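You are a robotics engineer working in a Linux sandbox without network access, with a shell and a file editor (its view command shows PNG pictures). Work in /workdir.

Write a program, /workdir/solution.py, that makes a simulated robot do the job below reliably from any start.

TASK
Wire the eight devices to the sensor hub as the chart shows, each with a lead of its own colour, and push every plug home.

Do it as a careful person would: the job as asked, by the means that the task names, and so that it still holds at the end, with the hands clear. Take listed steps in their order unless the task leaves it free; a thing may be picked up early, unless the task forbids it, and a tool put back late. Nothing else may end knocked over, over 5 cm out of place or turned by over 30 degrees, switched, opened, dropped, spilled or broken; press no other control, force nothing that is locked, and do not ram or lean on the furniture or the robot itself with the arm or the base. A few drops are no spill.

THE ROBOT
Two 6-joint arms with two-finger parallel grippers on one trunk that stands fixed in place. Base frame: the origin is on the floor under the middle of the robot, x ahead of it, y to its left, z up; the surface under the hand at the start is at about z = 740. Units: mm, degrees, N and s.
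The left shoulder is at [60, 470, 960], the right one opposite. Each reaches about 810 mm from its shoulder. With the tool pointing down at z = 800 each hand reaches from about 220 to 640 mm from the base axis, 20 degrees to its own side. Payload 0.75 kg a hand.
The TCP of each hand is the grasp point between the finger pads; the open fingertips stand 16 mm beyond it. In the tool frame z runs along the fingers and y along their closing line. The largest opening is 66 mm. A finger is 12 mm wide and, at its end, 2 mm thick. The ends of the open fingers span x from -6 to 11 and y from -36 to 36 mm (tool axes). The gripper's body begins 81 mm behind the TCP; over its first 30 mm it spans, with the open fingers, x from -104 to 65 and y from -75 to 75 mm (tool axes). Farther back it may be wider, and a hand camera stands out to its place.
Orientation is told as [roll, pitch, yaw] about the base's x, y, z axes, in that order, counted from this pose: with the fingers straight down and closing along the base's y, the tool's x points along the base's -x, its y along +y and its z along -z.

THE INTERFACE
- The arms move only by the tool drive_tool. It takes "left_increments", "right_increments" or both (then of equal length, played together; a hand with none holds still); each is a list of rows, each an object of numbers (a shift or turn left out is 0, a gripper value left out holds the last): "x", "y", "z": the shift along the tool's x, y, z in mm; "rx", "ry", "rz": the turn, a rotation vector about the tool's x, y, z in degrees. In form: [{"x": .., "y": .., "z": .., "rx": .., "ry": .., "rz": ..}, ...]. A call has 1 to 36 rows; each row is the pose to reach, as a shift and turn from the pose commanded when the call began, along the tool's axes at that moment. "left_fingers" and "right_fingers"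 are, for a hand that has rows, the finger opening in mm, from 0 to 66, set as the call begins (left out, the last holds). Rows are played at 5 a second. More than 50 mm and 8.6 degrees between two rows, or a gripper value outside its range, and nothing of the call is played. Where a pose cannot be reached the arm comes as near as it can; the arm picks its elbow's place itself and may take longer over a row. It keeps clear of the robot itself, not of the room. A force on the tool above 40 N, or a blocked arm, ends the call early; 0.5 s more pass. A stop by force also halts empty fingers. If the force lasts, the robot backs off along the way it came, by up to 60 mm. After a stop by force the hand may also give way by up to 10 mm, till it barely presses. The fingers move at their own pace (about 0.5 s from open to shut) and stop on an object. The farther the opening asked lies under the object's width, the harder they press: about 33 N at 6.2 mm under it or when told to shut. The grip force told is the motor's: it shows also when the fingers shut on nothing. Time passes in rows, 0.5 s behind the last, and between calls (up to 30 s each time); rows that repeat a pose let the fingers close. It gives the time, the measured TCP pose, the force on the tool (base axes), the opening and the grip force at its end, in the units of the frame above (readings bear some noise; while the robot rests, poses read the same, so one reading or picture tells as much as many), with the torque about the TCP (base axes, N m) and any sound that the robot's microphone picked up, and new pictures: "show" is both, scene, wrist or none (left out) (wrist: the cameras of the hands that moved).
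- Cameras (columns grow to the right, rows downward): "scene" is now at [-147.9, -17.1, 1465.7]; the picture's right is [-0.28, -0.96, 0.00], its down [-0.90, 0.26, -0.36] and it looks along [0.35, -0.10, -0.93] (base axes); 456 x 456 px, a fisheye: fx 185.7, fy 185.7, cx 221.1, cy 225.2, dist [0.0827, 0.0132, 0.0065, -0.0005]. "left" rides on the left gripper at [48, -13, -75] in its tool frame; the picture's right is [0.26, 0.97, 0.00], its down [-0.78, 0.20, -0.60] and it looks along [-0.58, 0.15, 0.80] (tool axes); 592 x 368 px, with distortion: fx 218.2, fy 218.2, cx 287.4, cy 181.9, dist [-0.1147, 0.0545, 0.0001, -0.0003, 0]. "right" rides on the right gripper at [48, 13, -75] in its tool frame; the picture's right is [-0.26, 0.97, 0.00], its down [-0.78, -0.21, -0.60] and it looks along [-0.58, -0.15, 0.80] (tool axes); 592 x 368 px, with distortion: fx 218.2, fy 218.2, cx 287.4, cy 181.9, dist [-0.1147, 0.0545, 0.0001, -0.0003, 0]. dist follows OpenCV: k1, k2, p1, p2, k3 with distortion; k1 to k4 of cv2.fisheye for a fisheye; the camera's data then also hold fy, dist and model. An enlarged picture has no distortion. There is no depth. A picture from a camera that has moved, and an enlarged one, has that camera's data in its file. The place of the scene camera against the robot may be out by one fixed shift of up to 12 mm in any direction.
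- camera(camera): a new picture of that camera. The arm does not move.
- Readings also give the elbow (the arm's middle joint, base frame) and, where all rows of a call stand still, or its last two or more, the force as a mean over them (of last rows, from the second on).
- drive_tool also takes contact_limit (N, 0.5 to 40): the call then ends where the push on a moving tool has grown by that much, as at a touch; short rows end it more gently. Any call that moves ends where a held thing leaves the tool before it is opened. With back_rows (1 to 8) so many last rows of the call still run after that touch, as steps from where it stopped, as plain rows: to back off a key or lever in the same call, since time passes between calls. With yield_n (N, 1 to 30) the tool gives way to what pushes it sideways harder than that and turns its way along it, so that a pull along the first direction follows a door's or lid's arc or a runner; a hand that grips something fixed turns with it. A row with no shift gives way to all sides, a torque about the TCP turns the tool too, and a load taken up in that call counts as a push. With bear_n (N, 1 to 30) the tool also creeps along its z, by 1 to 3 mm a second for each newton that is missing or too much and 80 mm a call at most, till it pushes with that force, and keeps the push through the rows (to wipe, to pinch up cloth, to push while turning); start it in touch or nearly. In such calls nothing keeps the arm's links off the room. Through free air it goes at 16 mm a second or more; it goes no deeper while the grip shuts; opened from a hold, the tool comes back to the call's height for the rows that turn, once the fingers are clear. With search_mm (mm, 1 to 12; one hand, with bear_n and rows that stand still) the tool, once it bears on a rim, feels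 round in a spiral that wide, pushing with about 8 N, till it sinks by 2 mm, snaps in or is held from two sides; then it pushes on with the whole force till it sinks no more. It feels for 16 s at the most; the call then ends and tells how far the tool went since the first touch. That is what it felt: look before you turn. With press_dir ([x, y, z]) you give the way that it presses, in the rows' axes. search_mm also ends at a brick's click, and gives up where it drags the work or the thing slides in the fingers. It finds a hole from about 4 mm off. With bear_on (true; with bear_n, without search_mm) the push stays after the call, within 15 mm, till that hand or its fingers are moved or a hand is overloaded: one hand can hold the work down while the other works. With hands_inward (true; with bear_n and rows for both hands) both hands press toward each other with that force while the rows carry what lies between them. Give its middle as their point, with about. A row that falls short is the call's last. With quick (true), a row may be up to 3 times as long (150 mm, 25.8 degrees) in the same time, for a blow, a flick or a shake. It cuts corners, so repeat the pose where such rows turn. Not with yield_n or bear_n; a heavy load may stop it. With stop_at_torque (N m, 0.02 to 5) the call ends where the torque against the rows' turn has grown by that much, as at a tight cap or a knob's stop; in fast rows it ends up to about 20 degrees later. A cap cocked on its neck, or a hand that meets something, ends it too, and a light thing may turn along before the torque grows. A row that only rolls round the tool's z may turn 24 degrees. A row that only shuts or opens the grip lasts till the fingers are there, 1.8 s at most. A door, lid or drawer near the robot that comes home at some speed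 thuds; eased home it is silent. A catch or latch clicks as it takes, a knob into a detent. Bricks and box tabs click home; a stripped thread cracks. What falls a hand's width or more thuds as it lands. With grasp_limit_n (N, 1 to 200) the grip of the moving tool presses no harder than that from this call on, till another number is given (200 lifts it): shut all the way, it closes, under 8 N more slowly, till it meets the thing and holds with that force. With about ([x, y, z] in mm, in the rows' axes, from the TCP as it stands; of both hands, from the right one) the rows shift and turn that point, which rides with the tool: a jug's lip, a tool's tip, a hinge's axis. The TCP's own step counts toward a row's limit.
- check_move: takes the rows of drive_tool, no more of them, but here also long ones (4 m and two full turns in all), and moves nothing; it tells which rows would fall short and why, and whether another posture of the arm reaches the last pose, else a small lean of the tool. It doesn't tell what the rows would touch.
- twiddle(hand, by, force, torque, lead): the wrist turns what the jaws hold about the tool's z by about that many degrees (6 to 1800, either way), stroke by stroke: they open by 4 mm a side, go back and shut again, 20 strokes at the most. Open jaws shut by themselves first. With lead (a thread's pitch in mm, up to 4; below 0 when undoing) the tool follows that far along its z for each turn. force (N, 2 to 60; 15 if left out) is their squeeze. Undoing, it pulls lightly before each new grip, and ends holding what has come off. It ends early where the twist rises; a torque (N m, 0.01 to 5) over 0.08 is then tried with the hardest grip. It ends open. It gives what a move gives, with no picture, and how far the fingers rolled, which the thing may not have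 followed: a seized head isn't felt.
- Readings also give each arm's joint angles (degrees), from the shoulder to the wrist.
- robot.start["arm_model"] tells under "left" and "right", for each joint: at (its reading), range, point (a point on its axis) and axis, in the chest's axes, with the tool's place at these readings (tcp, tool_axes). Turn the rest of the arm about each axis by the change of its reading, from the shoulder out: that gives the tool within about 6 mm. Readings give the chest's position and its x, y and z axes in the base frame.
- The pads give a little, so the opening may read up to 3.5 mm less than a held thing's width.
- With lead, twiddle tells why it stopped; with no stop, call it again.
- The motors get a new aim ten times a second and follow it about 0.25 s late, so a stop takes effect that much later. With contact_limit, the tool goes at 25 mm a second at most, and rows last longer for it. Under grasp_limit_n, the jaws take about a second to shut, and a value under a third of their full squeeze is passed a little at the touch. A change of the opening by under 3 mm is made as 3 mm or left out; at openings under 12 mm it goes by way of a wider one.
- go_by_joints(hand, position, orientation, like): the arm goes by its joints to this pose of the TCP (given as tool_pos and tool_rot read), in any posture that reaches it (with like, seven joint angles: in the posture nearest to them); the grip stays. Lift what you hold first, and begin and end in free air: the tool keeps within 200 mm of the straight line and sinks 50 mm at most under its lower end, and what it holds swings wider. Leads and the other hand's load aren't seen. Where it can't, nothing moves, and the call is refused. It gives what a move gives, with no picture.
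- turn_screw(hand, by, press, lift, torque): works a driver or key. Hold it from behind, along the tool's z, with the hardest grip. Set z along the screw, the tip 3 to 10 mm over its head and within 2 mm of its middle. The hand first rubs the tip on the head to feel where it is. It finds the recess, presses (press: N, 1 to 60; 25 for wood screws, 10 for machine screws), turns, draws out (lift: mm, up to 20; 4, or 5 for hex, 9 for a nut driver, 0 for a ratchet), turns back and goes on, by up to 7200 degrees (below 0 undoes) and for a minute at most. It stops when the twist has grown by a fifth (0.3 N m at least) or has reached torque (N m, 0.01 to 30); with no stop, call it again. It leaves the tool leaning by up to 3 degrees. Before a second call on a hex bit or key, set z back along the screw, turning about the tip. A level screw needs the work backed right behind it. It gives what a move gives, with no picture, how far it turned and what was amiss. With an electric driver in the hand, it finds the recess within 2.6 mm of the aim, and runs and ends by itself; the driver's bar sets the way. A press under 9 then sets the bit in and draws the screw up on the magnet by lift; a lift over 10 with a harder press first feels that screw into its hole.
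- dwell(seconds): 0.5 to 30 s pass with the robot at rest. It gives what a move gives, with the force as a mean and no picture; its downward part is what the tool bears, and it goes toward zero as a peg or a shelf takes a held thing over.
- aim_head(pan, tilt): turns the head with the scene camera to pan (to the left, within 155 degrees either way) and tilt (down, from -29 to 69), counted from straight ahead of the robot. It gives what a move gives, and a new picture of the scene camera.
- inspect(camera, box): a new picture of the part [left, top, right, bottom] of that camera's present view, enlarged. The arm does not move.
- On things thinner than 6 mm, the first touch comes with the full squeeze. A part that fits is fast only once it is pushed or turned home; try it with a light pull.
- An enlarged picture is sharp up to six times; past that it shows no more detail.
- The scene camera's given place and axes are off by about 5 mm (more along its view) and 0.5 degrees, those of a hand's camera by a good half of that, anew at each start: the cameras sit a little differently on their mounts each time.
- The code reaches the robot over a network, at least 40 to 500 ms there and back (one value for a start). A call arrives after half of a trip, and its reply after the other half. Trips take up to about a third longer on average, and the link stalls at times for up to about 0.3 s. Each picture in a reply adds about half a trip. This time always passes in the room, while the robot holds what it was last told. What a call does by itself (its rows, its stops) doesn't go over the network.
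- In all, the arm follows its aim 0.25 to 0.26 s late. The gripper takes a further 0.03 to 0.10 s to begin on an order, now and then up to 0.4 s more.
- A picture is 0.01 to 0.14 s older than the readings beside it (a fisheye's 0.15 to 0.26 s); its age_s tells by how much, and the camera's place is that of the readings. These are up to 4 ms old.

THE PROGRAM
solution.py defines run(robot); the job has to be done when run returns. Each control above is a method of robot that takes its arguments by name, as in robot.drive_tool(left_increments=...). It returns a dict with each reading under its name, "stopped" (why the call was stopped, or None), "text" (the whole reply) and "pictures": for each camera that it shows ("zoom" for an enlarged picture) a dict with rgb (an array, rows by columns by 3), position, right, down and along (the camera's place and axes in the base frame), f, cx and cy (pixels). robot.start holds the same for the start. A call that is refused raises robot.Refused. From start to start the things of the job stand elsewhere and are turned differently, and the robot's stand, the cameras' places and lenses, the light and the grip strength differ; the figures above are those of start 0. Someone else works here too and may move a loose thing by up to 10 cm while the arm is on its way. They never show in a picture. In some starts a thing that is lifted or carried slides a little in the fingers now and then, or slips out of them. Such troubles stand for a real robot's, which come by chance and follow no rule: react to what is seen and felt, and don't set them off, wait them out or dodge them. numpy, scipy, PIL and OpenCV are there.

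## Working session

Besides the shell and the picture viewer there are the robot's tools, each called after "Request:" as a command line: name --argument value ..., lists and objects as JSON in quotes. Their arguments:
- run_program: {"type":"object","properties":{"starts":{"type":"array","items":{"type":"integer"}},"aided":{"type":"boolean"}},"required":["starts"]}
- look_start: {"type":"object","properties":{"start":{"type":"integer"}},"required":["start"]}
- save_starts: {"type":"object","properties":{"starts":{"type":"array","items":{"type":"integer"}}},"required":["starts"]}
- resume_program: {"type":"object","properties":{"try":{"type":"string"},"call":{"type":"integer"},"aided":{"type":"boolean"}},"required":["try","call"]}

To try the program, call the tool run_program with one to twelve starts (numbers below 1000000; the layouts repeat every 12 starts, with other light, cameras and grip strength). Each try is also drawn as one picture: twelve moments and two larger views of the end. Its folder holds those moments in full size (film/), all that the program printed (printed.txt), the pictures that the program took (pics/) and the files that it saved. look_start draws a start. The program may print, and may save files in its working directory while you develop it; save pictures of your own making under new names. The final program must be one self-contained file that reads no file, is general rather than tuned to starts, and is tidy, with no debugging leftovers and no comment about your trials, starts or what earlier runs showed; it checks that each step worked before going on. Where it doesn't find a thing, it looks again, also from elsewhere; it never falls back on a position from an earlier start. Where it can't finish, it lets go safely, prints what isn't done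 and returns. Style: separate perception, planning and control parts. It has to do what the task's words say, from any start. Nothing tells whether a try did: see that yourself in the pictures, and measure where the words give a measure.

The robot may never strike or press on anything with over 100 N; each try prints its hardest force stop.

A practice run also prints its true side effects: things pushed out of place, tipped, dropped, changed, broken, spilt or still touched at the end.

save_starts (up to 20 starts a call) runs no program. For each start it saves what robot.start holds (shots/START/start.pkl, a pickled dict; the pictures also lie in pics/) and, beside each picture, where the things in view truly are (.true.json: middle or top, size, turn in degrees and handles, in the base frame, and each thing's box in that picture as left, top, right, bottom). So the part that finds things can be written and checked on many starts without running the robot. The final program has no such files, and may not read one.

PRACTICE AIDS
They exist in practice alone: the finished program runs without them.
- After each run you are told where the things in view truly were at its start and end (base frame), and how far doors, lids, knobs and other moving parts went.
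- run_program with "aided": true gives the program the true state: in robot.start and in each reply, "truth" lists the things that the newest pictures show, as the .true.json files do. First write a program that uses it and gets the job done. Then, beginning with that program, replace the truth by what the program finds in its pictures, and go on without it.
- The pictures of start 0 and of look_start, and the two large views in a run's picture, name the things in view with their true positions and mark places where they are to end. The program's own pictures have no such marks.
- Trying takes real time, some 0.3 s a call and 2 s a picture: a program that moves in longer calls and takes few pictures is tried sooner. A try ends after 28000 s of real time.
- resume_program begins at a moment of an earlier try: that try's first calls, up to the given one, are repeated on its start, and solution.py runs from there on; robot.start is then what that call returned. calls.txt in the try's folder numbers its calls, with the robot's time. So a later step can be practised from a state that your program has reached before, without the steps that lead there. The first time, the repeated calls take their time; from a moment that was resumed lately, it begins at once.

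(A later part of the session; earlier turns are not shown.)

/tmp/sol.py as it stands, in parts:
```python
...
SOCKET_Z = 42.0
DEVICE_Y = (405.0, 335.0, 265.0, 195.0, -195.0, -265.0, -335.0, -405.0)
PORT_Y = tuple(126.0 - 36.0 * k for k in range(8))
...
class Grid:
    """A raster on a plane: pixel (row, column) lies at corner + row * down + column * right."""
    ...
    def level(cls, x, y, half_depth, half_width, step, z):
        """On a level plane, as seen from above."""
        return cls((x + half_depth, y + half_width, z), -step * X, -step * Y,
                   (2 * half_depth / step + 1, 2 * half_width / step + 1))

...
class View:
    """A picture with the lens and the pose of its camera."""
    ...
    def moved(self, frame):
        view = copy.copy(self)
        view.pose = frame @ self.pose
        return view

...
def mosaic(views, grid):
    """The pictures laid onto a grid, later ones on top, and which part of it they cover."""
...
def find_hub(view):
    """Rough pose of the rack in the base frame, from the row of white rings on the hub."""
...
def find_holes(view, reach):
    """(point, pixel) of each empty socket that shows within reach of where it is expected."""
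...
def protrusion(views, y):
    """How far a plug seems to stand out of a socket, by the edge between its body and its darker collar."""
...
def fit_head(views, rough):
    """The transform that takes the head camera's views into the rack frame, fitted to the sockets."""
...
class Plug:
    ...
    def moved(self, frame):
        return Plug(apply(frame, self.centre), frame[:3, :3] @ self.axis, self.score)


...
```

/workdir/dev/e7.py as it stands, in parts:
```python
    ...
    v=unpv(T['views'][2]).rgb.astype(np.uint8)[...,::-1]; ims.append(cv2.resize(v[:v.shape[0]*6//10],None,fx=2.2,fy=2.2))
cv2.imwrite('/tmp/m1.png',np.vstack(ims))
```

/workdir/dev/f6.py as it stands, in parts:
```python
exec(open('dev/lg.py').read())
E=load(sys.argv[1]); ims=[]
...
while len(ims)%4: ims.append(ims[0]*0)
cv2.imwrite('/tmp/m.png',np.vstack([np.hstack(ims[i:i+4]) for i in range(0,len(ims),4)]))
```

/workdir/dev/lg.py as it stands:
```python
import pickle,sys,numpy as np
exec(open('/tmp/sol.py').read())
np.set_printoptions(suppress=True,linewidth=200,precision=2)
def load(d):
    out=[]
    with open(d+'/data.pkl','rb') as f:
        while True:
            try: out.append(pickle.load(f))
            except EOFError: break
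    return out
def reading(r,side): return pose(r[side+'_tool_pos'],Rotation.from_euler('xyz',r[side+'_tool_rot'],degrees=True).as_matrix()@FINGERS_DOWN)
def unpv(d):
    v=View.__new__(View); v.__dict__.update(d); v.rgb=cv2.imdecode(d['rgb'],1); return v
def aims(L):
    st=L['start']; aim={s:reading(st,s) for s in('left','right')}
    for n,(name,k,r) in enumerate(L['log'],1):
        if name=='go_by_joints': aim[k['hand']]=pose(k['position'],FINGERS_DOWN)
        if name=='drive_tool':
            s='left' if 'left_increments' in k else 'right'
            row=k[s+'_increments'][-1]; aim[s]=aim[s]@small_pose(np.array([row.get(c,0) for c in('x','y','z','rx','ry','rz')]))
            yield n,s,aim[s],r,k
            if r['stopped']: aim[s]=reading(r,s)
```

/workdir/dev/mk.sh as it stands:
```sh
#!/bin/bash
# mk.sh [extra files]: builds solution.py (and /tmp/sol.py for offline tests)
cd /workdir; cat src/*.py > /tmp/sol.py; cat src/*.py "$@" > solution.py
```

```bash
cd /workdir; bash dev/mk.sh; diff -r dev/src_v8c src; cp -r src dev/src_v9; python -c "import solution"; grep -nE "open\(|pickle|truth|import " solution.py; awk 'length>150' solution.py | wc -l
```

```text
diff -r dev/src_v8c/00_head.py src/00_head.py
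22a23
> RACK_HALF_WIDTH = 480.0
diff -r dev/src_v8c/25_leads.py src/25_leads.py
17a18,22
>     def certain(self):
>         """Whether it showed clearly; a bend or a crossing of cables can pass for a plug that did not."""
>         return self.score > 0.63
> 
>     @property
97a103,107
> def off_rack(points, margin):
>     """Whether points lie so far before the rack's face, or beyond its ends."""
>     return (points[..., 0] < -margin) | (np.abs(points[..., 1]) > RACK_HALF_WIDTH + margin)
> 
> 
124c134
<     """The table in front of the rack as seen from above."""
---
>     """The table in front of the rack and beside it, as seen from above."""
130c140
<         self.grid = Grid.level(-165, 0, 195, 530, self.STEP, PLUG_RADIUS)
---
>         self.grid = Grid.level(-115.5, 0, 244.5, 570.5, self.STEP, PLUG_RADIUS)
134a145
>         self.image[~(seen[::2, ::2] & off_rack(self.grid.points(), -31))] = np.median(self.image[self.seen], 0)
137d147
<         self.light[~seen[::2, ::2]] = np.median(self.light[self.seen])
174c184,187
<         """Whatever looks like a loose plug, by colour. A doubtful one is listed both ways round."""
---
>         """Whatever looks like a loose plug, by colour. A doubtful one is listed both ways round.
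> 
>         The table's edges and the rack's ends look like plugs too, so only certain ones count there.
>         """
193c206
<             if plug.at(np.array([-20, 20]))[:, 0].max() < -5 and self.seen[body].all():
---
>             if off_rack(plug.at(np.array([-20, 20])), 5).all() and self.seen[body].all():
201,202c214,215
<         return {colour: sorted((plug for plug in plugs if plug.score > 0.45), key=lambda plug: -plug.score)[:14]
<                 for colour, plugs in found.items()}
---
>         return {colour: sorted((plug for plug in plugs if plug.certain or plug.score > 0.45 and plug.centre[0] < 0 and abs(plug.centre[1]) < 520),
>                                key=lambda plug: -plug.score)[:14] for colour, plugs in found.items()}
diff -r dev/src_v8c/30_plan.py src/30_plan.py
157c157
<               for k in (3, 6, 10, 15, 20, 27) if k + 2 < len(course) and not plug.propped]
---
>               for k in (3, 6, 10, 15, 20, 27) if k + 2 < len(course) and plug.certain and not plug.propped]
189c189
<     MOST_TRIES = {'lay': 6, 'untangle': 6, 'drag': 3, 'haul': 5, 'push': 2, 'reseat': 2}
---
>     MOST_TRIES = {'lay': 6, 'untangle': 6, 'drag': 3, 'haul': 7, 'push': 2, 'reseat': 2}
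233c233
<     def next_step(self, table):
---
>     def next_step(self, table, daring=False):
236a237
>         Only a daring step takes a risk for a plug that may not be there.
246c247
<             if step:
---
>             if step and (plug.certain or daring or step.grip.hazard < 3 and len(self.setbacks) < 2):
326c327
<         for plug in lead.plugs:
---
>         for plug in (plug for plug in lead.plugs if plug.certain):
338,341c339,345
<         """Pulls at the cable of a half-wired lead so that its loose plug comes into the open, or gives None."""
<         (anchor,), (plug,) = lead.seated(), lead.loose()
<         course, clutter, steps = lead.course(plug), Clutter(table, self.leads, plug, CABLE_LENGTH), []
<         goals = table_places(self.REARMOST_X, -85)
---
>         """Pulls at the cable of a half-wired lead so that its loose plug comes into the open, or gives None.
> 
>         The cable may arch, so after a miss the fingers go higher along the line of sight.
>         """
>         (anchor,), (plug,), rise = lead.seated(), lead.loose(), 22 * (len(self.setbacks) % 3)
>         course, clutter = table.at_height(lead.course(plug), PLUG_RADIUS + rise), Clutter(table, self.leads, plug, CABLE_LENGTH)
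>         goals, steps = table_places(self.REARMOST_X, -85), []
349,352c353,357
<             place = Plug(plug.centre + goals[costs.argmin()] - course[k], plug.axis)
<             for heading in (0, 180):
<                 spot = inverse(plug.frame) @ on_cable(course, k) @ pose(rotation=turn(heading * Z))
<                 steps += [Step('haul', lead, plug, replace(grip, cost=grip.cost + costs.min() + strain(grip.arm, grip.on(place), 586)), place=place)
---
>             for side, heading in itertools.product((1, -1), (0, 180)):
>                 best = np.where(side * (goals[:, 1] - course[k, 1]) > 0, costs, np.inf).argmin()
>                 place = Plug(plug.centre + (goals[best] - course[k]) * (1, 1, 0), plug.axis)
>                 spot = inverse(plug.frame) @ on_cable(course, k) @ pose(0.7 * rise * Z, turn(heading * Z))
>                 steps += [Step('haul', lead, plug, replace(grip, cost=grip.cost + costs[best] + strain(grip.arm, grip.on(place), 586)), place=place)
diff -r dev/src_v8c/40_control.py src/40_control.py
273c273
<         """Goes above a plug on the table and measures it from there. One that is fetched by its cable may be hidden."""
---
>         """Goes above a plug on the table and measures it from there. A certain one that is fetched by its cable may be hidden."""
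282c282
<         elif grip.overhang < 1:
---
>         elif grip.overhang < (1 if plug.certain else 60):
diff -r dev/src_v8c/50_job.py src/50_job.py
79c79
<                 if lead.cable is None:
---
>                 if lead.cable is None or not lead.loose()[0].certain:
82a83,85
>                 self.track_leads()
>             if step := self.planner.next_step(self.table, daring=True):
>                 return step
7:import contextlib
8:import copy
9:import itertools
10:import math
11:from collections import Counter
12:from dataclasses import dataclass, replace
14:import cv2
15:import numpy as np
16:from scipy import ndimage
17:from scipy.optimize import least_squares, linear_sum_assignment
18:from scipy.spatial import cKDTree
19:from scipy.spatial.transform import Rotation
0
```

Request:
run_program --starts '[90,91,92,93,94,95,96,97,98,99,100,101]'

```text
start 90: the program ran to its end; ended at 2359 s after 1379 calls; force stops 0; side effects: none; picture: runs/040_start90/film.png
truly, at the start (base frame, mm): yellow lead middle [293.0, 362.0, 743.0]; yellow plug middle [418.0, 354.0, 747.0], turned -104.0 degrees; yellow plug middle [407.0, 309.0, 747.0], turned -104.0 degrees; grey lead middle [276.0, 227.0, 743.0]; grey plug middle [398.0, 264.0, 747.0], turned -83.0 degrees; grey plug middle [403.0, 219.0, 747.0], turned -83.0 degrees; yellow lead middle [336.0, 148.0, 744.0]; yellow plug middle [463.0, 179.0, 747.0], turned -85.0 degrees; yellow plug middle [464.0, 140.0, 747.0], turned -85.0 degrees; grey lead middle [284.0, 90.0, 745.0]; grey plug middle [402.0, 62.0, 747.0], turned -118.0 degrees; grey plug middle [390.0, 15.0, 747.0], turned -115.0 degrees; grey lead middle [346.0, -54.0, 743.0]; grey plug middle [474.0, -50.0, 747.0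], turned -78.0 degrees; yellow lead middle [339.0, -149.0, 743.0]; yellow plug middle [468.0, -141.0, 747.0], turned -97.0 degrees
truly, at the end (base frame, mm): yellow lead middle [439.0, 217.0, 778.0]; yellow plug middle [528.0, 375.0, 783.0], turned -89.0 degrees; yellow plug middle [528.0, 61.0, 783.0], turned -91.0 degrees; grey lead middle [441.0, 147.0, 763.0]; grey plug middle [528.0, 305.0, 782.0], turned -90.0 degrees; grey plug middle [528.0, -11.0, 783.0], turned -90.0 degrees; yellow lead middle [428.0, 95.0, 761.0]; yellow plug middle [528.0, 235.0, 782.0], turned -89.0 degrees; yellow plug middle [528.0, -47.0, 782.0], turned -93.0 degrees; grey lead middle [437.0, 166.0, 769.0]; grey plug middle [528.0, 165.0, 783.0], turned -90.0 degrees; grey plug middle [528.0, 96.0, 782.0], turned -90.0 degrees; grey lead middle [422.0, -100.0, 759.0]; grey plug middle [528.0, 24.0, 782.0], turned -88.0 degrees; grey plug middle [528.0, -225.0, 781.0], turned -91.0 degrees; yellow lead middle [407.0, -225.0, 759.0]
Trying again: the fingers landed on something.
Trying again: a plug does not go into its socket.
Trying again: a plug does not go into its socket.
Trying again: a plug has shifted in the fingers.
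Trying again: a plug has shifted in the fingers.
Trying again: a plug has shifted in the fingers.
Trying again: the left arm was stopped (stopped in row 6 (left hand): the held thing left the tool; the commanded pose is now the measured one).
Trying again: a plug has shifted in the fingers.
Trying again: a plug has shifted in the fingers.
8 of 8 devices are wired.

start 91: the program ran to its end; ended at 2092 s after 1225 calls; force stops 1, the hardest at 40 N; side effects: none; picture: runs/040_start91/film.png
truly, at the start (base frame, mm): yellow lead middle [305.0, 363.0, 743.0]; yellow plug middle [430.0, 378.0, 747.0], turned -93.0 degrees; yellow plug middle [427.0, 332.0, 747.0], turned -93.0 degrees; grey lead middle [347.0, 257.0, 743.0]; grey plug middle [474.0, 243.0, 747.0], turned -107.0 degrees; grey plug middle [460.0, 199.0, 747.0], turned -107.0 degrees; yellow lead middle [355.0, 109.0, 744.0]; yellow plug middle [485.0, 135.0, 747.0], turned -91.0 degrees; yellow plug middle [479.0, 93.0, 747.0], turned -83.0 degrees; grey lead middle [370.0, 45.0, 744.0]; grey plug middle [494.0, 29.0, 747.0], turned -107.0 degrees; grey lead middle [343.0, -58.0, 743.0]; grey plug middle [471.0, -56.0, 747.0], turned -99.0 degrees; grey plug middle [464.0, -102.0, 747.0], turned -99.0 degrees; yellow lead middle [295.0, -152.0, 743.0]; yellow plug middle [424.0, -142.0, 747.0], turned -96.0 degrees
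truly, at the end (base frame, mm): yellow lead middle [443.0, 210.0, 772.0]; yellow plug middle [528.0, 375.0, 783.0], turned -87.0 degrees; yellow plug middle [528.0, 60.0, 782.0], turned -91.0 degrees; grey lead middle [441.0, 155.0, 773.0]; grey plug middle [528.0, 305.0, 781.0], turned -90.0 degrees; grey plug middle [528.0, -11.0, 782.0], turned -92.0 degrees; yellow lead middle [426.0, 94.0, 767.0]; yellow plug middle [528.0, 235.0, 781.0], turned -91.0 degrees; yellow plug middle [528.0, -47.0, 782.0], turned -92.0 degrees; grey lead middle [417.0, 131.0, 764.0]; grey plug middle [528.0, 165.0, 782.0], turned -90.0 degrees; grey plug middle [528.0, 96.0, 782.0], turned -90.0 degrees; grey lead middle [422.0, -99.0, 761.0]; grey plug middle [528.0, 24.0, 782.0], turned -91.0 degrees; grey plug middle [528.0, -225.0, 781.0], turned -91.0 degrees; yellow lead middle [407.0, -223.0, 759.0]
Trying again: a plug does not go into its socket.
Trying again: the fingers missed a plug.
A plug of the grey lead from device 4 from the left to port 1 has come out.
Trying again: the fingers missed a plug.
Trying again: the fingers missed a plug.
Trying again: the right arm was stopped (stopped in row 3 (right hand): the force on the tool passed its limit at 40 N (the readings are from after the stop); the commanded pose is now the measured one).
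Trying again: the fingers landed on something.
A plug of the grey lead from device 7 from the left to port 6 has come out.
8 of 8 devices are wired.

start 92: the program ran to its end; ended at 1725 s after 964 calls; force stops 0; side effects: none; picture: runs/040_start92/film.png
truly, at the start (base frame, mm): yellow lead middle [339.0, 422.0, 743.0]; yellow plug middle [463.0, 401.0, 747.0], turned -110.0 degrees; yellow plug middle [447.0, 358.0, 747.0], turned -110.0 degrees; grey lead middle [340.0, 296.0, 743.0]; grey plug middle [465.0, 269.0, 747.0], turned -112.0 degrees; grey plug middle [448.0, 227.0, 747.0], turned -112.0 degrees; yellow lead middle [281.0, 171.0, 743.0]; yellow plug middle [410.0, 159.0, 747.0], turned -105.0 degrees; yellow plug middle [398.0, 115.0, 747.0], turned -105.0 degrees; grey lead middle [369.0, 114.0, 744.0]; grey plug middle [482.0, 65.0, 747.0], turned -123.0 degrees; grey lead middle [273.0, -27.0, 743.0]; grey plug middle [401.0, -31.0, 747.0], turned -102.0 degrees; grey plug middle [391.0, -76.0, 747.0], turned -102.0 degrees; yellow lead middle [358.0, -152.0, 743.0]; yellow plug middle [478.0, -103.0, 747.0], turned -78.0 degrees
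truly, at the end (base frame, mm): yellow lead middle [441.0, 218.0, 771.0]; yellow plug middle [528.0, 375.0, 783.0], turned -90.0 degrees; yellow plug middle [528.0, 61.0, 783.0], turned -91.0 degrees; grey lead middle [439.0, 146.0, 767.0]; grey plug middle [528.0, 305.0, 781.0], turned -89.0 degrees; grey plug middle [528.0, -12.0, 782.0], turned -90.0 degrees; yellow lead middle [426.0, 93.0, 764.0]; yellow plug middle [528.0, 235.0, 781.0], turned -91.0 degrees; yellow plug middle [528.0, -47.0, 782.0], turned -92.0 degrees; grey lead middle [410.0, 124.0, 759.0]; grey plug middle [528.0, 165.0, 782.0], turned -90.0 degrees; grey plug middle [528.0, 96.0, 782.0], turned -90.0 degrees; grey lead middle [423.0, -100.0, 760.0]; grey plug middle [528.0, 24.0, 781.0], turned -90.0 degrees; grey plug middle [528.0, -225.0, 782.0], turned -90.0 degrees; yellow lead middle [407.0, -224.0, 758.0]
Trying again: the fingers landed on something.
Trying again: the fingers landed on something.
Trying again: a cable holds the hand back.
8 of 8 devices are wired.

start 93: the program ran to its end; ended at 2116 s after 1093 calls; force stops 0; side effects: none; picture: runs/040_start93/film.png
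truly, at the start (base frame, mm): yellow lead middle [279.0, 369.0, 745.0]; yellow plug middle [409.0, 372.0, 747.0], turned -100.0 degrees; yellow plug middle [393.0, 328.0, 747.0], turned -97.0 degrees; grey lead middle [290.0, 298.0, 744.0]; grey plug middle [411.0, 267.0, 747.0], turned -114.0 degrees; grey plug middle [397.0, 223.0, 747.0], turned -115.0 degrees; yellow lead middle [293.0, 85.0, 743.0]; yellow plug middle [407.0, 147.0, 747.0], turned -71.0 degrees; yellow plug middle [421.0, 105.0, 747.0], turned -71.0 degrees; grey lead middle [372.0, 104.0, 749.0]; grey lead middle [338.0, -149.0, 743.0]; grey plug middle [442.0, -76.0, 747.0], turned -64.0 degrees; grey plug middle [462.0, -117.0, 747.0], turned -64.0 degrees; yellow lead middle [342.0, -227.0, 743.0]; yellow plug middle [466.0, -188.0, 747.0], turned -83.0 degrees; yellow plug middle [471.0, -234.0, 747.0], turned -83.0 degrees
truly, at the end (base frame, mm): yellow lead middle [442.0, 214.0, 772.0]; yellow plug middle [528.0, 375.0, 782.0], turned -90.0 degrees; yellow plug middle [528.0, 60.0, 782.0], turned -90.0 degrees; grey lead middle [439.0, 146.0, 768.0]; grey plug middle [528.0, 305.0, 782.0], turned -90.0 degrees; grey plug middle [528.0, -12.0, 782.0], turned -91.0 degrees; yellow lead middle [429.0, 95.0, 767.0]; yellow plug middle [528.0, -48.0, 782.0], turned 89.0 degrees; yellow plug middle [528.0, 235.0, 783.0], turned 90.0 degrees; grey lead middle [437.0, 88.0, 768.0]; grey plug middle [528.0, 165.0, 782.0], turned -90.0 degrees; grey plug middle [528.0, 96.0, 782.0], turned -91.0 degrees; grey lead middle [422.0, -99.0, 761.0]; grey plug middle [528.0, 24.0, 782.0], turned -90.0 degrees; grey plug middle [528.0, -225.0, 782.0], turned -90.0 degrees; yellow lead middle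 [406.0, -224.0, 761.0]
Trying again: the fingers landed on something.
Trying again: the fingers landed on something.
8 of 8 devices are wired.

start 94: the program ran to its end; ended at 1686 s after 851 calls; force stops 0; side effects: none; picture: runs/040_start94/film.png
truly, at the start (base frame, mm): yellow lead middle [349.0, 358.0, 745.0]; yellow plug middle [463.0, 386.0, 748.0], turned 112.0 degrees; yellow plug middle [474.0, 348.0, 747.0], turned 83.0 degrees; grey lead middle [362.0, 276.0, 743.0]; grey plug middle [488.0, 249.0, 747.0], turned -110.0 degrees; grey plug middle [471.0, 213.0, 747.0], turned -110.0 degrees; yellow lead middle [288.0, 130.0, 743.0]; yellow plug middle [417.0, 139.0, 747.0], turned -96.0 degrees; yellow plug middle [413.0, 94.0, 747.0], turned -96.0 degrees; grey lead middle [303.0, 61.0, 743.0]; grey plug middle [428.0, 45.0, 747.0], turned -108.0 degrees; grey plug middle [414.0, 2.0, 747.0], turned -108.0 degrees; grey lead middle [271.0, -98.0, 743.0]; grey plug middle [393.0, -58.0, 747.0], turned -82.0 degrees; grey plug middle [399.0, -104.0, 747.0], turned -82.0 degrees; yellow lead middle [369.0, -162.0, 743.0]
truly, at the end (base frame, mm): yellow lead middle [441.0, 218.0, 775.0]; yellow plug middle [528.0, 61.0, 782.0], turned 88.0 degrees; yellow plug middle [528.0, 375.0, 783.0], turned 92.0 degrees; grey lead middle [438.0, 146.0, 768.0]; grey plug middle [528.0, 305.0, 781.0], turned -90.0 degrees; grey plug middle [528.0, -12.0, 782.0], turned -90.0 degrees; yellow lead middle [426.0, 94.0, 767.0]; yellow plug middle [528.0, 235.0, 783.0], turned -90.0 degrees; yellow plug middle [528.0, -47.0, 782.0], turned -93.0 degrees; grey lead middle [408.0, 125.0, 760.0]; grey plug middle [528.0, 165.0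, 782.0], turned -90.0 degrees; grey plug middle [528.0, 96.0, 782.0], turned -90.0 degrees; grey lead middle [460.0, -97.0, 767.0]; grey plug middle [528.0, 24.0, 782.0], turned -90.0 degrees; grey plug middle [528.0, -225.0, 782.0], turned -91.0 degrees; yellow lead middle [406.0, -222.0, 759.0]
Trying again: the fingers missed a plug.
8 of 8 devices are wired.

start 95: the program ran to its end; ended at 2279 s after 1216 calls; force stops 0; side effects: none; picture: runs/040_start95/film.png
truly, at the start (base frame, mm): yellow lead middle [367.0, 347.0, 758.0]; yellow plug middle [457.0, 423.0, 747.0], turned 133.0 degrees; yellow plug middle [488.0, 381.0, 747.0], turned 103.0 degrees; grey lead middle [349.0, 299.0, 755.0]; grey plug middle [469.0, 254.0, 747.0], turned 68.0 degrees; grey plug middle [445.0, 222.0, 747.0], turned 51.0 degrees; yellow lead middle [349.0, 157.0, 743.0]; yellow plug middle [476.0, 133.0, 747.0], turned -111.0 degrees; yellow plug middle [460.0, 90.0, 747.0], turned -111.0 degrees; grey lead middle [304.0, 26.0, 743.0]; grey plug middle [430.0, 26.0, 747.0], turned -100.0 degrees; grey plug middle [422.0, -19.0, 747.0], turned -100.0 degrees; grey lead middle [302.0, -138.0, 743.0]; grey plug middle [396.0, -71.0, 747.0], turned -74.0 degrees; grey plug middle [437.0, -110.0, 747.0], turned -74.0 degrees; yellow lead middle [327.0, -153.0, 748.0]
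truly, at the end (base frame, mm): yellow lead middle [442.0, 218.0, 773.0]; yellow plug middle [527.0, 60.0, 782.0], turned 89.0 degrees; yellow plug middle [528.0, 375.0, 783.0], turned 90.0 degrees; grey lead middle [438.0, 148.0, 770.0]; grey plug middle [528.0, -11.0, 782.0], turned 89.0 degrees; grey plug middle [528.0, 305.0, 781.0], turned 90.0 degrees; yellow lead middle [427.0, 94.0, 762.0]; yellow plug middle [528.0, 235.0, 782.0], turned -90.0 degrees; yellow plug middle [528.0, -47.0, 782.0], turned -93.0 degrees; grey lead middle [407.0, 125.0, 760.0]; grey plug middle [527.0, 165.0, 782.0], turned -89.0 degrees; grey plug middle [528.0, 96.0, 782.0], turned -90.0 degrees; grey lead middle [422.0, -97.0, 758.0]; grey plug middle [528.0, 24.0, 781.0], turned -90.0 degrees; grey plug middle [528.0, -225.0, 781.0], turned -90.0 degrees; yellow lead middle [406.0, -222.0, 758.0]
Trying again: a plug is not where it was seen.
8 of 8 devices are wired.

start 96: the program ran to its end; ended at 1675 s after 940 calls; force stops 0; side effects: none; picture: runs/040_start96/film.png
truly, at the start (base frame, mm): yellow lead middle [328.0, 283.0, 743.0]; yellow plug middle [436.0, 347.0, 747.0], turned -70.0 degrees; yellow plug middle [452.0, 303.0, 747.0], turned -70.0 degrees; grey lead middle [332.0, 206.0, 743.0]; grey plug middle [452.0, 251.0, 747.0], turned -80.0 degrees; grey plug middle [460.0, 206.0, 747.0], turned -80.0 degrees; yellow lead middle [291.0, 91.0, 743.0]; yellow plug middle [413.0, 134.0, 747.0], turned -81.0 degrees; yellow plug middle [421.0, 89.0, 747.0], turned -81.0 degrees; grey lead middle [371.0, 56.0, 744.0]; grey plug middle [478.0, -11.0, 747.0], turned -114.0 degrees; grey lead middle [292.0, -121.0, 743.0];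 grey plug middle [408.0, -67.0, 747.0], turned -73.0 degrees; grey plug middle [420.0, -111.0, 747.0], turned -80.0 degrees; yellow lead middle [339.0, -184.0, 743.0]; yellow plug middle [467.0, -151.0, 747.0], turned -85.0 degrees
truly, at the end (base frame, mm): yellow lead middle [446.0, 210.0, 769.0]; yellow plug middle [528.0, 375.0, 782.0], turned -89.0 degrees; yellow plug middle [528.0, 60.0, 783.0], turned -91.0 degrees; grey lead middle [442.0, 156.0, 768.0]; grey plug middle [528.0, 305.0, 781.0], turned -89.0 degrees; grey plug middle [528.0, -11.0, 782.0], turned -93.0 degrees; yellow lead middle [427.0, 90.0, 761.0]; yellow plug middle [528.0, 234.0, 781.0], turned -89.0 degrees; yellow plug middle [528.0, -48.0, 782.0], turned -91.0 degrees; grey lead middle [408.0, 131.0, 760.0]; grey plug middle [528.0, 165.0, 782.0], turned -90.0 degrees; grey plug middle [528.0, 96.0, 782.0], turned -90.0 degrees; grey lead middle [422.0, -98.0, 759.0]; grey plug middle [528.0, 24.0, 782.0], turned -89.0 degrees; grey plug middle [528.0, -225.0, 781.0], turned -90.0 degrees; yellow lead middle [407.0, -225.0, 759.0]
Trying again: the fingers missed a plug.
8 of 8 devices are wired.

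start 97: the program ran to its end; ended at 1785 s after 974 calls; force stops 0; side effects: none; picture: runs/040_start97/film.png
truly, at the start (base frame, mm): yellow lead middle [373.0, 335.0, 743.0]; yellow plug middle [487.0, 389.0, 747.0], turned -75.0 degrees; yellow plug middle [498.0, 344.0, 747.0], turned -75.0 degrees; grey lead middle [298.0, 233.0, 743.0]; grey plug middle [414.0, 287.0, 747.0], turned -75.0 degrees; grey plug middle [425.0, 242.0, 747.0], turned -75.0 degrees; yellow lead middle [359.0, 153.0, 743.0]; yellow plug middle [486.0, 178.0, 747.0], turned -89.0 degrees; yellow plug middle [487.0, 132.0, 747.0], turned -89.0 degrees; grey lead middle [338.0, 51.0, 743.0]; grey plug middle [460.0, 82.0, 747.0], turned -86.0 degrees; grey plug middle [463.0, 36.0, 747.0], turned -86.0 degrees; grey lead middle [321.0, -113.0, 744.0]; grey plug middle [449.0, -82.0, 747.0], turned -82.0 degrees; grey plug middle [442.0, -113.0, 747.0], turned -78.0 degrees; yellow lead middle [293.0, -160.0, 744.0]
truly, at the end (base frame, mm): yellow lead middle [444.0, 211.0, 770.0]; yellow plug middle [528.0, 375.0, 783.0], turned -89.0 degrees; yellow plug middle [528.0, 61.0, 783.0], turned -91.0 degrees; grey lead middle [441.0, 154.0, 770.0]; grey plug middle [528.0, 304.0, 782.0], turned -88.0 degrees; grey plug middle [528.0, -11.0, 782.0], turned -92.0 degrees; yellow lead middle [428.0, 92.0, 761.0]; yellow plug middle [528.0, 235.0, 781.0], turned -90.0 degrees; yellow plug middle [528.0, -48.0, 782.0], turned -91.0 degrees; grey lead middle [407.0, 134.0, 760.0]; grey plug middle [529.0, 165.0, 782.0], turned -90.0 degrees; grey plug middle [528.0, 96.0, 781.0], turned -90.0 degrees; grey lead middle [423.0, -99.0, 761.0]; grey plug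 middle [528.0, 24.0, 781.0], turned -90.0 degrees; grey plug middle [528.0, -225.0, 783.0], turned -90.0 degrees; yellow lead middle [407.0, -222.0, 760.0]
Trying again: a cable holds the hand back.
8 of 8 devices are wired.

start 98: the program ran to its end; ended at 2648 s after 1549 calls; force stops 0; side effects: none; picture: runs/040_start98/film.png
truly, at the start (base frame, mm): yellow lead middle [354.0, 316.0, 743.0]; yellow plug middle [472.0, 359.0, 747.0], turned -81.0 degrees; yellow plug middle [479.0, 313.0, 747.0], turned -80.0 degrees; grey lead middle [291.0, 185.0, 746.0]; grey plug middle [393.0, 267.0, 747.0], turned -60.0 degrees; grey plug middle [414.0, 218.0, 748.0], turned -62.0 degrees; yellow lead middle [303.0, 210.0, 745.0]; yellow plug middle [421.0, 159.0, 747.0], turned -119.0 degrees; yellow plug middle [393.0, 116.0, 747.0], turned -127.0 degrees; grey lead middle [379.0, 12.0, 743.0]; grey plug middle [471.0, 98.0, 747.0], turned -58.0 degrees; grey plug middle [495.0, 59.0, 747.0], turned -58.0 degrees; grey lead middle [315.0, -135.0, 743.0]; grey plug middle [428.0, -74.0, 747.0], turned -74.0 degrees; grey plug middle [437.0, -109.0, 747.0], turned -67.0 degrees; yellow lead middle [298.0, -206.0, 744.0]
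truly, at the end (base frame, mm): yellow lead middle [441.0, 218.0, 774.0]; yellow plug middle [528.0, 375.0, 783.0], turned -90.0 degrees; yellow plug middle [528.0, 60.0, 782.0], turned -90.0 degrees; grey lead middle [435.0, 150.0, 772.0]; grey plug middle [528.0, 305.0, 782.0], turned -90.0 degrees; grey plug middle [528.0, -12.0, 782.0], turned -90.0 degrees; yellow lead middle [426.0, 93.0, 767.0]; yellow plug middle [528.0, 235.0, 782.0], turned -89.0 degrees; yellow plug middle [528.0, -47.0, 782.0], turned -92.0 degrees; grey lead middle [408.0, 128.0, 760.0]; grey plug middle [528.0, 165.0, 782.0], turned -90.0 degrees; grey plug middle [528.0, 96.0, 782.0], turned -90.0 degrees; grey lead middle [422.0, -100.0, 759.0]; grey plug middle [528.0, 24.0, 781.0], turned -88.0 degrees; grey plug middle [528.0, -225.0, 782.0], turned -90.0 degrees; yellow lead middle [407.0, -228.0, 759.0]
Trying again: a plug has shifted in the fingers.
Trying again: the left arm was stopped (stopped in row 15 (left hand): the held thing left the tool; the commanded pose is now the measured one).
8 of 8 devices are wired.

start 99: the program ran to its end; ended at 1442 s after 846 calls; force stops 0; side effects: none; picture: runs/040_start99/film.png
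truly, at the start (base frame, mm): yellow lead middle [373.0, 443.0, 743.0]; yellow plug middle [486.0, 390.0, 747.0], turned -126.0 degrees; yellow plug middle [460.0, 352.0, 747.0], turned -126.0 degrees; grey lead middle [363.0, 272.0, 743.0]; grey plug middle [487.0, 302.0, 747.0], turned -86.0 degrees; grey plug middle [489.0, 257.0, 747.0], turned -87.0 degrees; yellow lead middle [351.0, 176.0, 743.0]; yellow plug middle [475.0, 173.0, 747.0], turned -110.0 degrees; yellow plug middle [475.0, 126.0, 747.0], turned -103.0 degrees; grey lead middle [333.0, 22.0, 743.0]; grey lead middle [286.0, -65.0, 743.0]; grey plug middle [414.0, -70.0, 747.0], turned -102.0 degrees; grey plug middle [404.0, -115.0, 747.0], turned -102.0 degrees; yellow lead middle [358.0, -180.0, 744.0]; yellow plug middle [489.0, -159.0, 747.0], turned -91.0 degrees; yellow plug middle [481.0, -201.0, 747.0], turned -89.0 degrees
truly, at the end (base frame, mm): yellow lead middle [441.0, 217.0, 772.0]; yellow plug middle [528.0, 375.0, 783.0], turned -90.0 degrees; yellow plug middle [528.0, 61.0, 783.0], turned -91.0 degrees; grey lead middle [438.0, 146.0, 770.0]; grey plug middle [528.0, 305.0, 782.0], turned -90.0 degrees; grey plug middle [528.0, -12.0, 782.0], turned -91.0 degrees; yellow lead middle [427.0, 92.0, 761.0]; yellow plug middle [528.0, 235.0, 781.0], turned -90.0 degrees; yellow plug middle [528.0, -48.0, 782.0], turned -91.0 degrees; grey lead middle [407.0, 129.0, 760.0]; grey plug middle [528.0, 165.0, 782.0], turned -90.0 degrees; grey plug middle [528.0, 96.0, 782.0], turned -90.0 degrees; grey lead middle [422.0, -100.0, 760.0]; grey plug middle [528.0, 24.0, 781.0], turned -89.0 degrees; grey plug middle [528.0, -225.0, 783.0], turned -90.0 degrees; yellow lead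 middle [407.0, -224.0, 760.0]
Trying again: a plug is not where it was seen.
8 of 8 devices are wired.

start 100: the program ran to its end; ended at 1789 s after 1093 calls; force stops 0; side effects: none; picture: runs/040_start100/film.png
truly, at the start (base frame, mm): yellow lead middle [322.0, 289.0, 743.0]; yellow plug middle [431.0, 350.0, 747.0], turned -71.0 degrees; yellow plug middle [446.0, 306.0, 747.0], turned -71.0 degrees; grey lead middle [325.0, 264.0, 748.0]; grey plug middle [444.0, 272.0, 748.0], turned 101.0 degrees; grey plug middle [449.0, 234.0, 747.0], turned 73.0 degrees; yellow lead middle [296.0, 163.0, 743.0]; yellow plug middle [422.0, 145.0, 747.0], turned -108.0 degrees; yellow plug middle [413.0, 106.0, 747.0], turned -108.0 degrees; grey lead middle [279.0, 60.0, 743.0]; grey plug middle [404.0, 43.0, 747.0], turned -109.0 degrees; grey plug middle [389.0, -1.0, 747.0], turned -109.0 degrees; grey lead middle [351.0, -42.0, 743.0]; grey plug middle [474.0, -55.0, 747.0], turned -93.0 degrees; yellow lead middle [330.0, -122.0, 743.0]; yellow plug middle [460.0, -128.0, 747.0], turned -103.0 degrees
truly, at the end (base frame, mm): yellow lead middle [441.0, 216.0, 771.0]; yellow plug middle [528.0, 375.0, 783.0], turned -89.0 degrees; yellow plug middle [528.0, 60.0, 783.0], turned -90.0 degrees; grey lead middle [455.0, 142.0, 773.0]; grey plug middle [528.0, -11.0, 782.0], turned -93.0 degrees; grey plug middle [527.0, 303.0, 782.0], turned 94.0 degrees; yellow lead middle [434.0, 86.0, 765.0]; yellow plug middle [528.0, 235.0, 782.0], turned -90.0 degrees; yellow plug middle [528.0, -47.0, 782.0], turned -92.0 degrees; grey lead middle [412.0, 110.0, 758.0]; grey plug middle [528.0, 165.0, 782.0], turned -90.0 degrees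; grey plug middle [528.0, 96.0, 782.0], turned -90.0 degrees; grey lead middle [423.0, -104.0, 760.0]; grey plug middle [528.0, 24.0, 782.0], turned -90.0 degrees; grey plug middle [528.0, -225.0, 782.0], turned -90.0 degrees; yellow lead middle [406.0, -224.0, 759.0]
Trying again: the left arm was stopped (stopped in row 9 (left hand): the held thing left the tool; the commanded pose is now the measured one).
Trying again: the fingers missed a plug.
Trying again: a plug has shifted in the fingers.
Trying again: the right arm was stopped (stopped in row 3 (right hand): the held thing left the tool; the commanded pose is now the measured one).
Trying again: a plug has shifted in the fingers.
A plug of the grey lead from device 7 from the left to port 6 has come out.
Trying again: a plug has shifted in the fingers.
Trying again: the fingers landed on something.
Trying again: the fingers landed on something.
8 of 8 devices are wired.

start 101: the program ran to its end; ended at 1798 s after 1041 calls; force stops 0; side effects: none; picture: runs/040_start101/film.png
truly, at the start (base frame, mm): yellow lead middle [311.0, 336.0, 743.0]; yellow plug middle [432.0, 370.0, 747.0], turned -85.0 degrees; yellow plug middle [436.0, 324.0, 747.0], turned -85.0 degrees; grey lead middle [369.0, 227.0, 743.0]; grey plug middle [495.0, 249.0, 747.0], turned -90.0 degrees; grey plug middle [495.0, 203.0, 747.0], turned -90.0 degrees; yellow lead middle [336.0, 164.0, 743.0]; yellow plug middle [466.0, 165.0, 747.0], turned -100.0 degrees; yellow plug middle [458.0, 120.0, 747.0], turned -100.0 degrees; grey lead middle [280.0, -19.0, 745.0]; grey plug middle [400.0, 31.0, 747.0], turned -73.0 degrees; grey plug middle [402.0, -16.0, 748.0], turned -79.0 degrees; grey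 lead middle [333.0, -58.0, 743.0]; grey plug middle [459.0, -71.0, 747.0], turned -105.0 degrees; grey plug middle [448.0, -116.0, 747.0], turned -104.0 degrees; yellow lead middle [283.0, -247.0, 745.0]
truly, at the end (base frame, mm): yellow lead middle [443.0, 217.0, 765.0]; yellow plug middle [528.0, 375.0, 782.0], turned -90.0 degrees; yellow plug middle [528.0, 60.0, 783.0], turned -91.0 degrees; grey lead middle [439.0, 146.0, 762.0]; grey plug middle [528.0, 305.0, 781.0], turned -89.0 degrees; grey plug middle [528.0, -12.0, 782.0], turned -91.0 degrees; yellow lead middle [427.0, 94.0, 762.0]; yellow plug middle [528.0, 235.0, 783.0], turned -89.0 degrees; yellow plug middle [528.0, -47.0, 782.0], turned -93.0 degrees; grey lead middle [427.0, 170.0, 767.0]; grey plug middle [528.0, 165.0, 782.0], turned -90.0 degrees; grey plug middle [528.0, 96.0, 782.0], turned -91.0 degrees; grey lead middle [422.0, -100.0, 760.0]; grey plug middle [528.0, 24.0, 781.0], turned -90.0 degrees; grey plug middle [528.0, -225.0, 782.0], turned -90.0 degrees; yellow lead middle [406.0, -225.0, 760.0]
8 of 8 devices are wired.
```

```bash
cd /workdir; cat > dev/verify.py <<'E'
exec(open('dev/lg.py').read())
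import json,glob,os
from PIL import Image
def V(f):
    j=json.load(open(f)); j['rgb']=np.array(Image.open(f[:-4]+'png').convert('RGB')); return View(j)
maps=[];faces=[]
for st in sys.argv[2:]:
    d=f'runs/{sys.argv[1]}_start{st}'; Z_=sorted(glob.glob(d+'/pics/*_zoom.json'),key=lambda f:int(os.path.basename(f).split('_')[0]))
    rough=find_hub(V(Z_[0])); frame=fit_head([V(f) for f in Z_[1:4]],rough)
    views=[V(f).moved(frame) for f in Z_[-3:]]
    S=sorted(DEVICE_Y+PORT_Y,reverse=True); p=np.array([protrusion(views,y) for y in S])
    print(st,'last:',open(d+'/calls.txt').read().split('\n')[-5:-1][0].split()[-1],'empty',len({q[1] for v in views for q,_ in find_holes(v,2)}),'stand-out',np.round(p-np.median(p),1))
    im=mosaic(views,Grid.level(-115,0,150,470,1.1,SOCKET_Z))[0]; im=np.clip(255*(im/np.percentile(im,99.7))**0.85,0,255).astype(np.uint8)[...,::-1].copy()
    cv2.putText(im,st,(5,260),0,.7,(0,255,0),2); maps.append(im)
    im=mosaic(views,Grid.level(-15,0,38,440,0.5,SOCKET_Z))[0]; im=np.clip(255*(im/np.percentile(im,99.7))**0.85,0,255).astype(np.uint8)[...,::-1].copy()
    cv2.putText(im,st,(2,145),0,.7,(0,255,0),2); faces.append(im)
cv2.imwrite('/tmp/m.png',np.vstack([np.hstack(maps[i:i+2]) for i in range(0,len(maps),2)]))
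cv2.imwrite('/tmp/m1.png',np.vstack(faces[:6])); cv2.imwrite('/tmp/m2.png',np.vstack(faces[6:]))
E
python dev/verify.py 040 90 91 92 93 94 95 96 97 98 99 100 101
```

```text
90 last: drive_tool empty 0 stand-out [ 0.   0.   0.2 -0.2  0.   0.   0.5  0.   0.8 -0.2 -0.5  0.5  1.2  0.  -0.5 -0.8]
91 last: drive_tool empty 0 stand-out [-0.4  1.1  1.4  0.1 -0.1 -0.4  0.1 -0.4 -0.1 -0.4 -0.4  0.1  0.9 -0.1  0.9  0.1]
92 last: drive_tool empty 0 stand-out [-0.5  1.   1.5  0.  -0.2 -0.2  0.8 -0.2  0.5 -0.2  0.   0.   0.   1.5  0.5 -0.2]
93 last: drive_tool empty 0 stand-out [-0.2 -0.2  0.   0.5  0.   0.   0.5 -0.2  0.2  0.  -0.2 -0.2 -0.2  0.   1.2 -0.2]
94 last: drive_tool empty 0 stand-out [-1.4  0.9 -1.1  0.6 -0.4 -0.1  0.1 -0.4  0.4 -0.1  0.1  0.4 -0.1  1.6  0.4 -0.1]
95 last: drive_tool empty 0 stand-out [ 0.   0.2 -0.8  0.5 -0.5  0.8  0.8 -0.2  0.  -0.5  0.   0.   0.8  1.5 -0.2 -0.2]
96 last: drive_tool empty 0 stand-out [-0.2  1.2  1.   0.  -0.2 -0.5  0.   0.5 -0.2  0.  -0.5 -0.2  1.5  0.2  0.  -0.5]
97 last: drive_tool empty 0 stand-out [-0.5  0.5  1.   0.   0.5 -0.5  0.5  0.   0.  -0.2 -0.5 -0.2  0.  -0.2  1.2 -0.2]
98 last: drive_tool empty 0 stand-out [-0.2  0.2  0.   0.2 -0.2  0.   1.5  0.   0.2  0.   0.   0.   1.   0.  -0.2  0. ]
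99 last: drive_tool empty 0 stand-out [-0.4 -0.4  1.1  0.6 -0.4 -0.4  1.4  0.9  0.1  0.1 -0.1  0.4 -0.1  0.1 -0.4 -0.6]
100 last: drive_tool empty 0 stand-out [ 0.   0.5 -0.2 -0.2  0.  -0.5  0.   0.   0.  -0.2 -0.5  0.8  0.   1.5  1.  -0.5]
101 last: drive_tool empty 0 stand-out [ 0.   1.2  0.2  0.   0.  -0.5  1.5  1.   0.5  0.   0.   0.2 -0.2  0.2 -0.8 -0.5]
```

View /tmp/m.png

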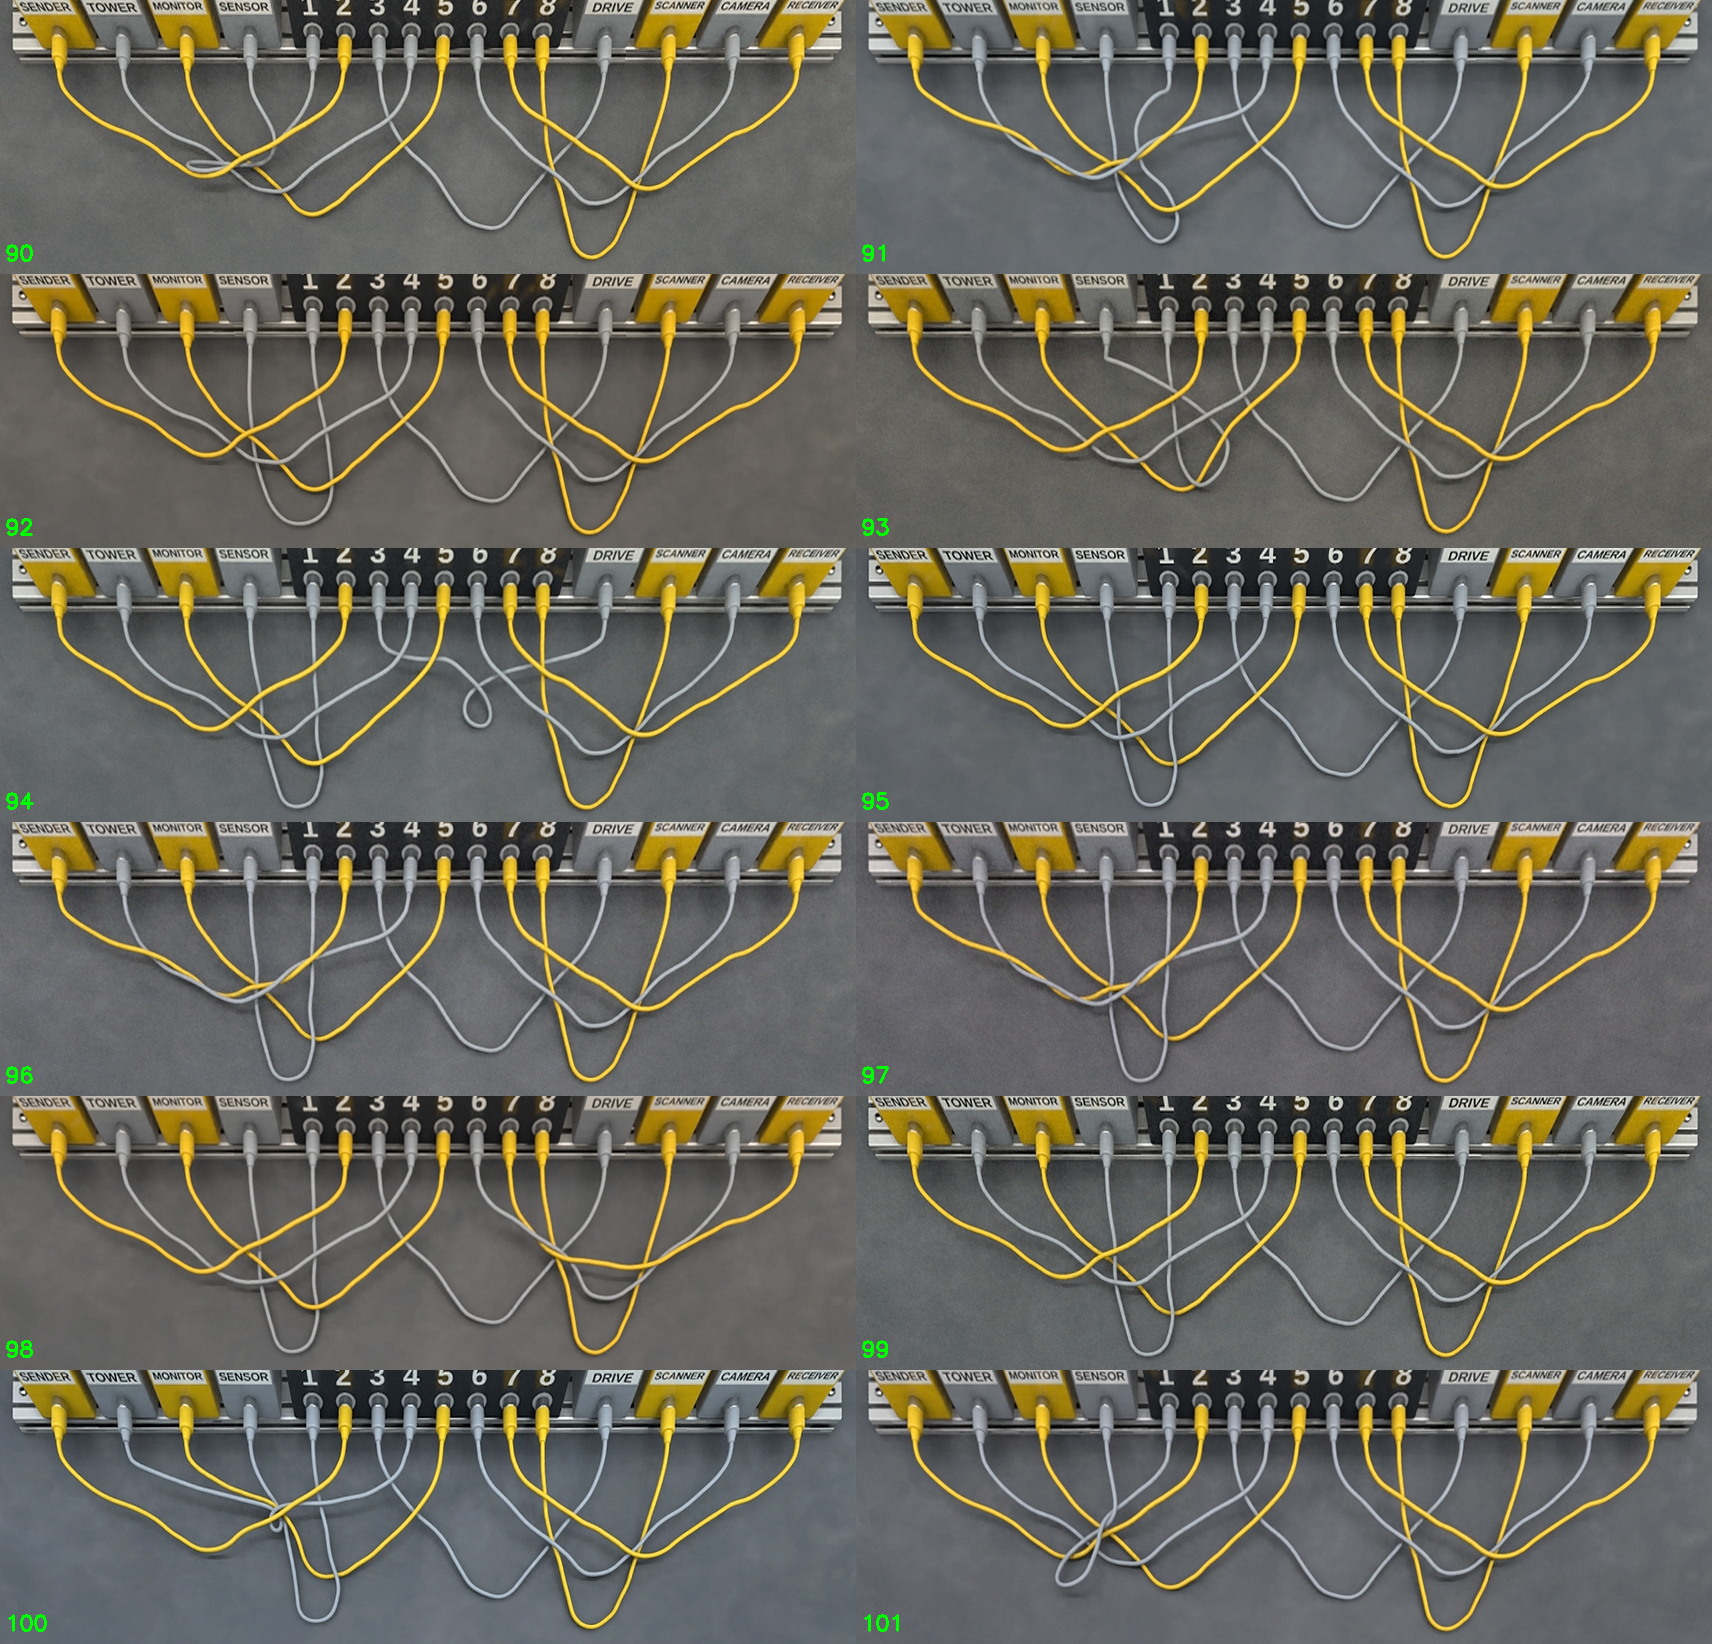

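```bash
cd /workdir; python - <<'E'
import cv2,numpy as np
ims=[]
for st in (90,94,97,101):
    a=[cv2.imread(f'runs/040_start{st}/pics/{n}_zoom.png') for n in('011','012')]
    ims.append(np.hstack([cv2.resize(x,(430,int(430*a[0].shape[0]/a[0].shape[1]))) for x in a]))
h=min(i.shape[0] for i in ims); ims=[i[:h] for i in ims]
top=np.vstack([np.hstack(ims[:2]),np.hstack(ims[2:])])
f=np.vstack([cv2.imread('/tmp/m1.png'),cv2.imread('/tmp/m2.png')])
f=np.vstack([f[i*153+25:i*153+153] for i in range(12)])
cv2.imwrite('/tmp/m3.png',top); cv2.imwrite('/tmp/m4.png',f)
E
cmp solution.py <(cat src/*.py) && echo "solution.py is the plain build"; cmp solution.py <(cat dev/src_v9/*.py) && echo "unchanged since the run"; grep -niE "start[ _]?[0-9]|layout|debug|todo|trial[s ]|earlier run|truth|pickle|open\(" solution.py; python -m pyflakes solution.py 2>&1 | head -5; wc -l solution.py
```

```text
solution.py is the plain build
unchanged since the run
412:            return np.r_[np.ravel(misses) / 0.2, trial / (40, 40, 40, 0.4, 0.4, 3)]
1055:        """For pixels of shape (points, trials, 2) and one normal for each point."""
1164:    trials = [(expected, spread, 0.0) for spread in ((2.5, 2.5, 1.5, 5, 2), (6, 4.5, 1.5, 11, 2), (4, 3, 5, 6, 8))]
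1165:    trials += [(table.tipped(plug, pitch), (4, 3, 1.5, 6, 3), 0.015) for pitch in (12, 22, 32)]
1167:    for guess, spread, doubt in trials:
python3.13: No module named pyflakes
2273 solution.py
```

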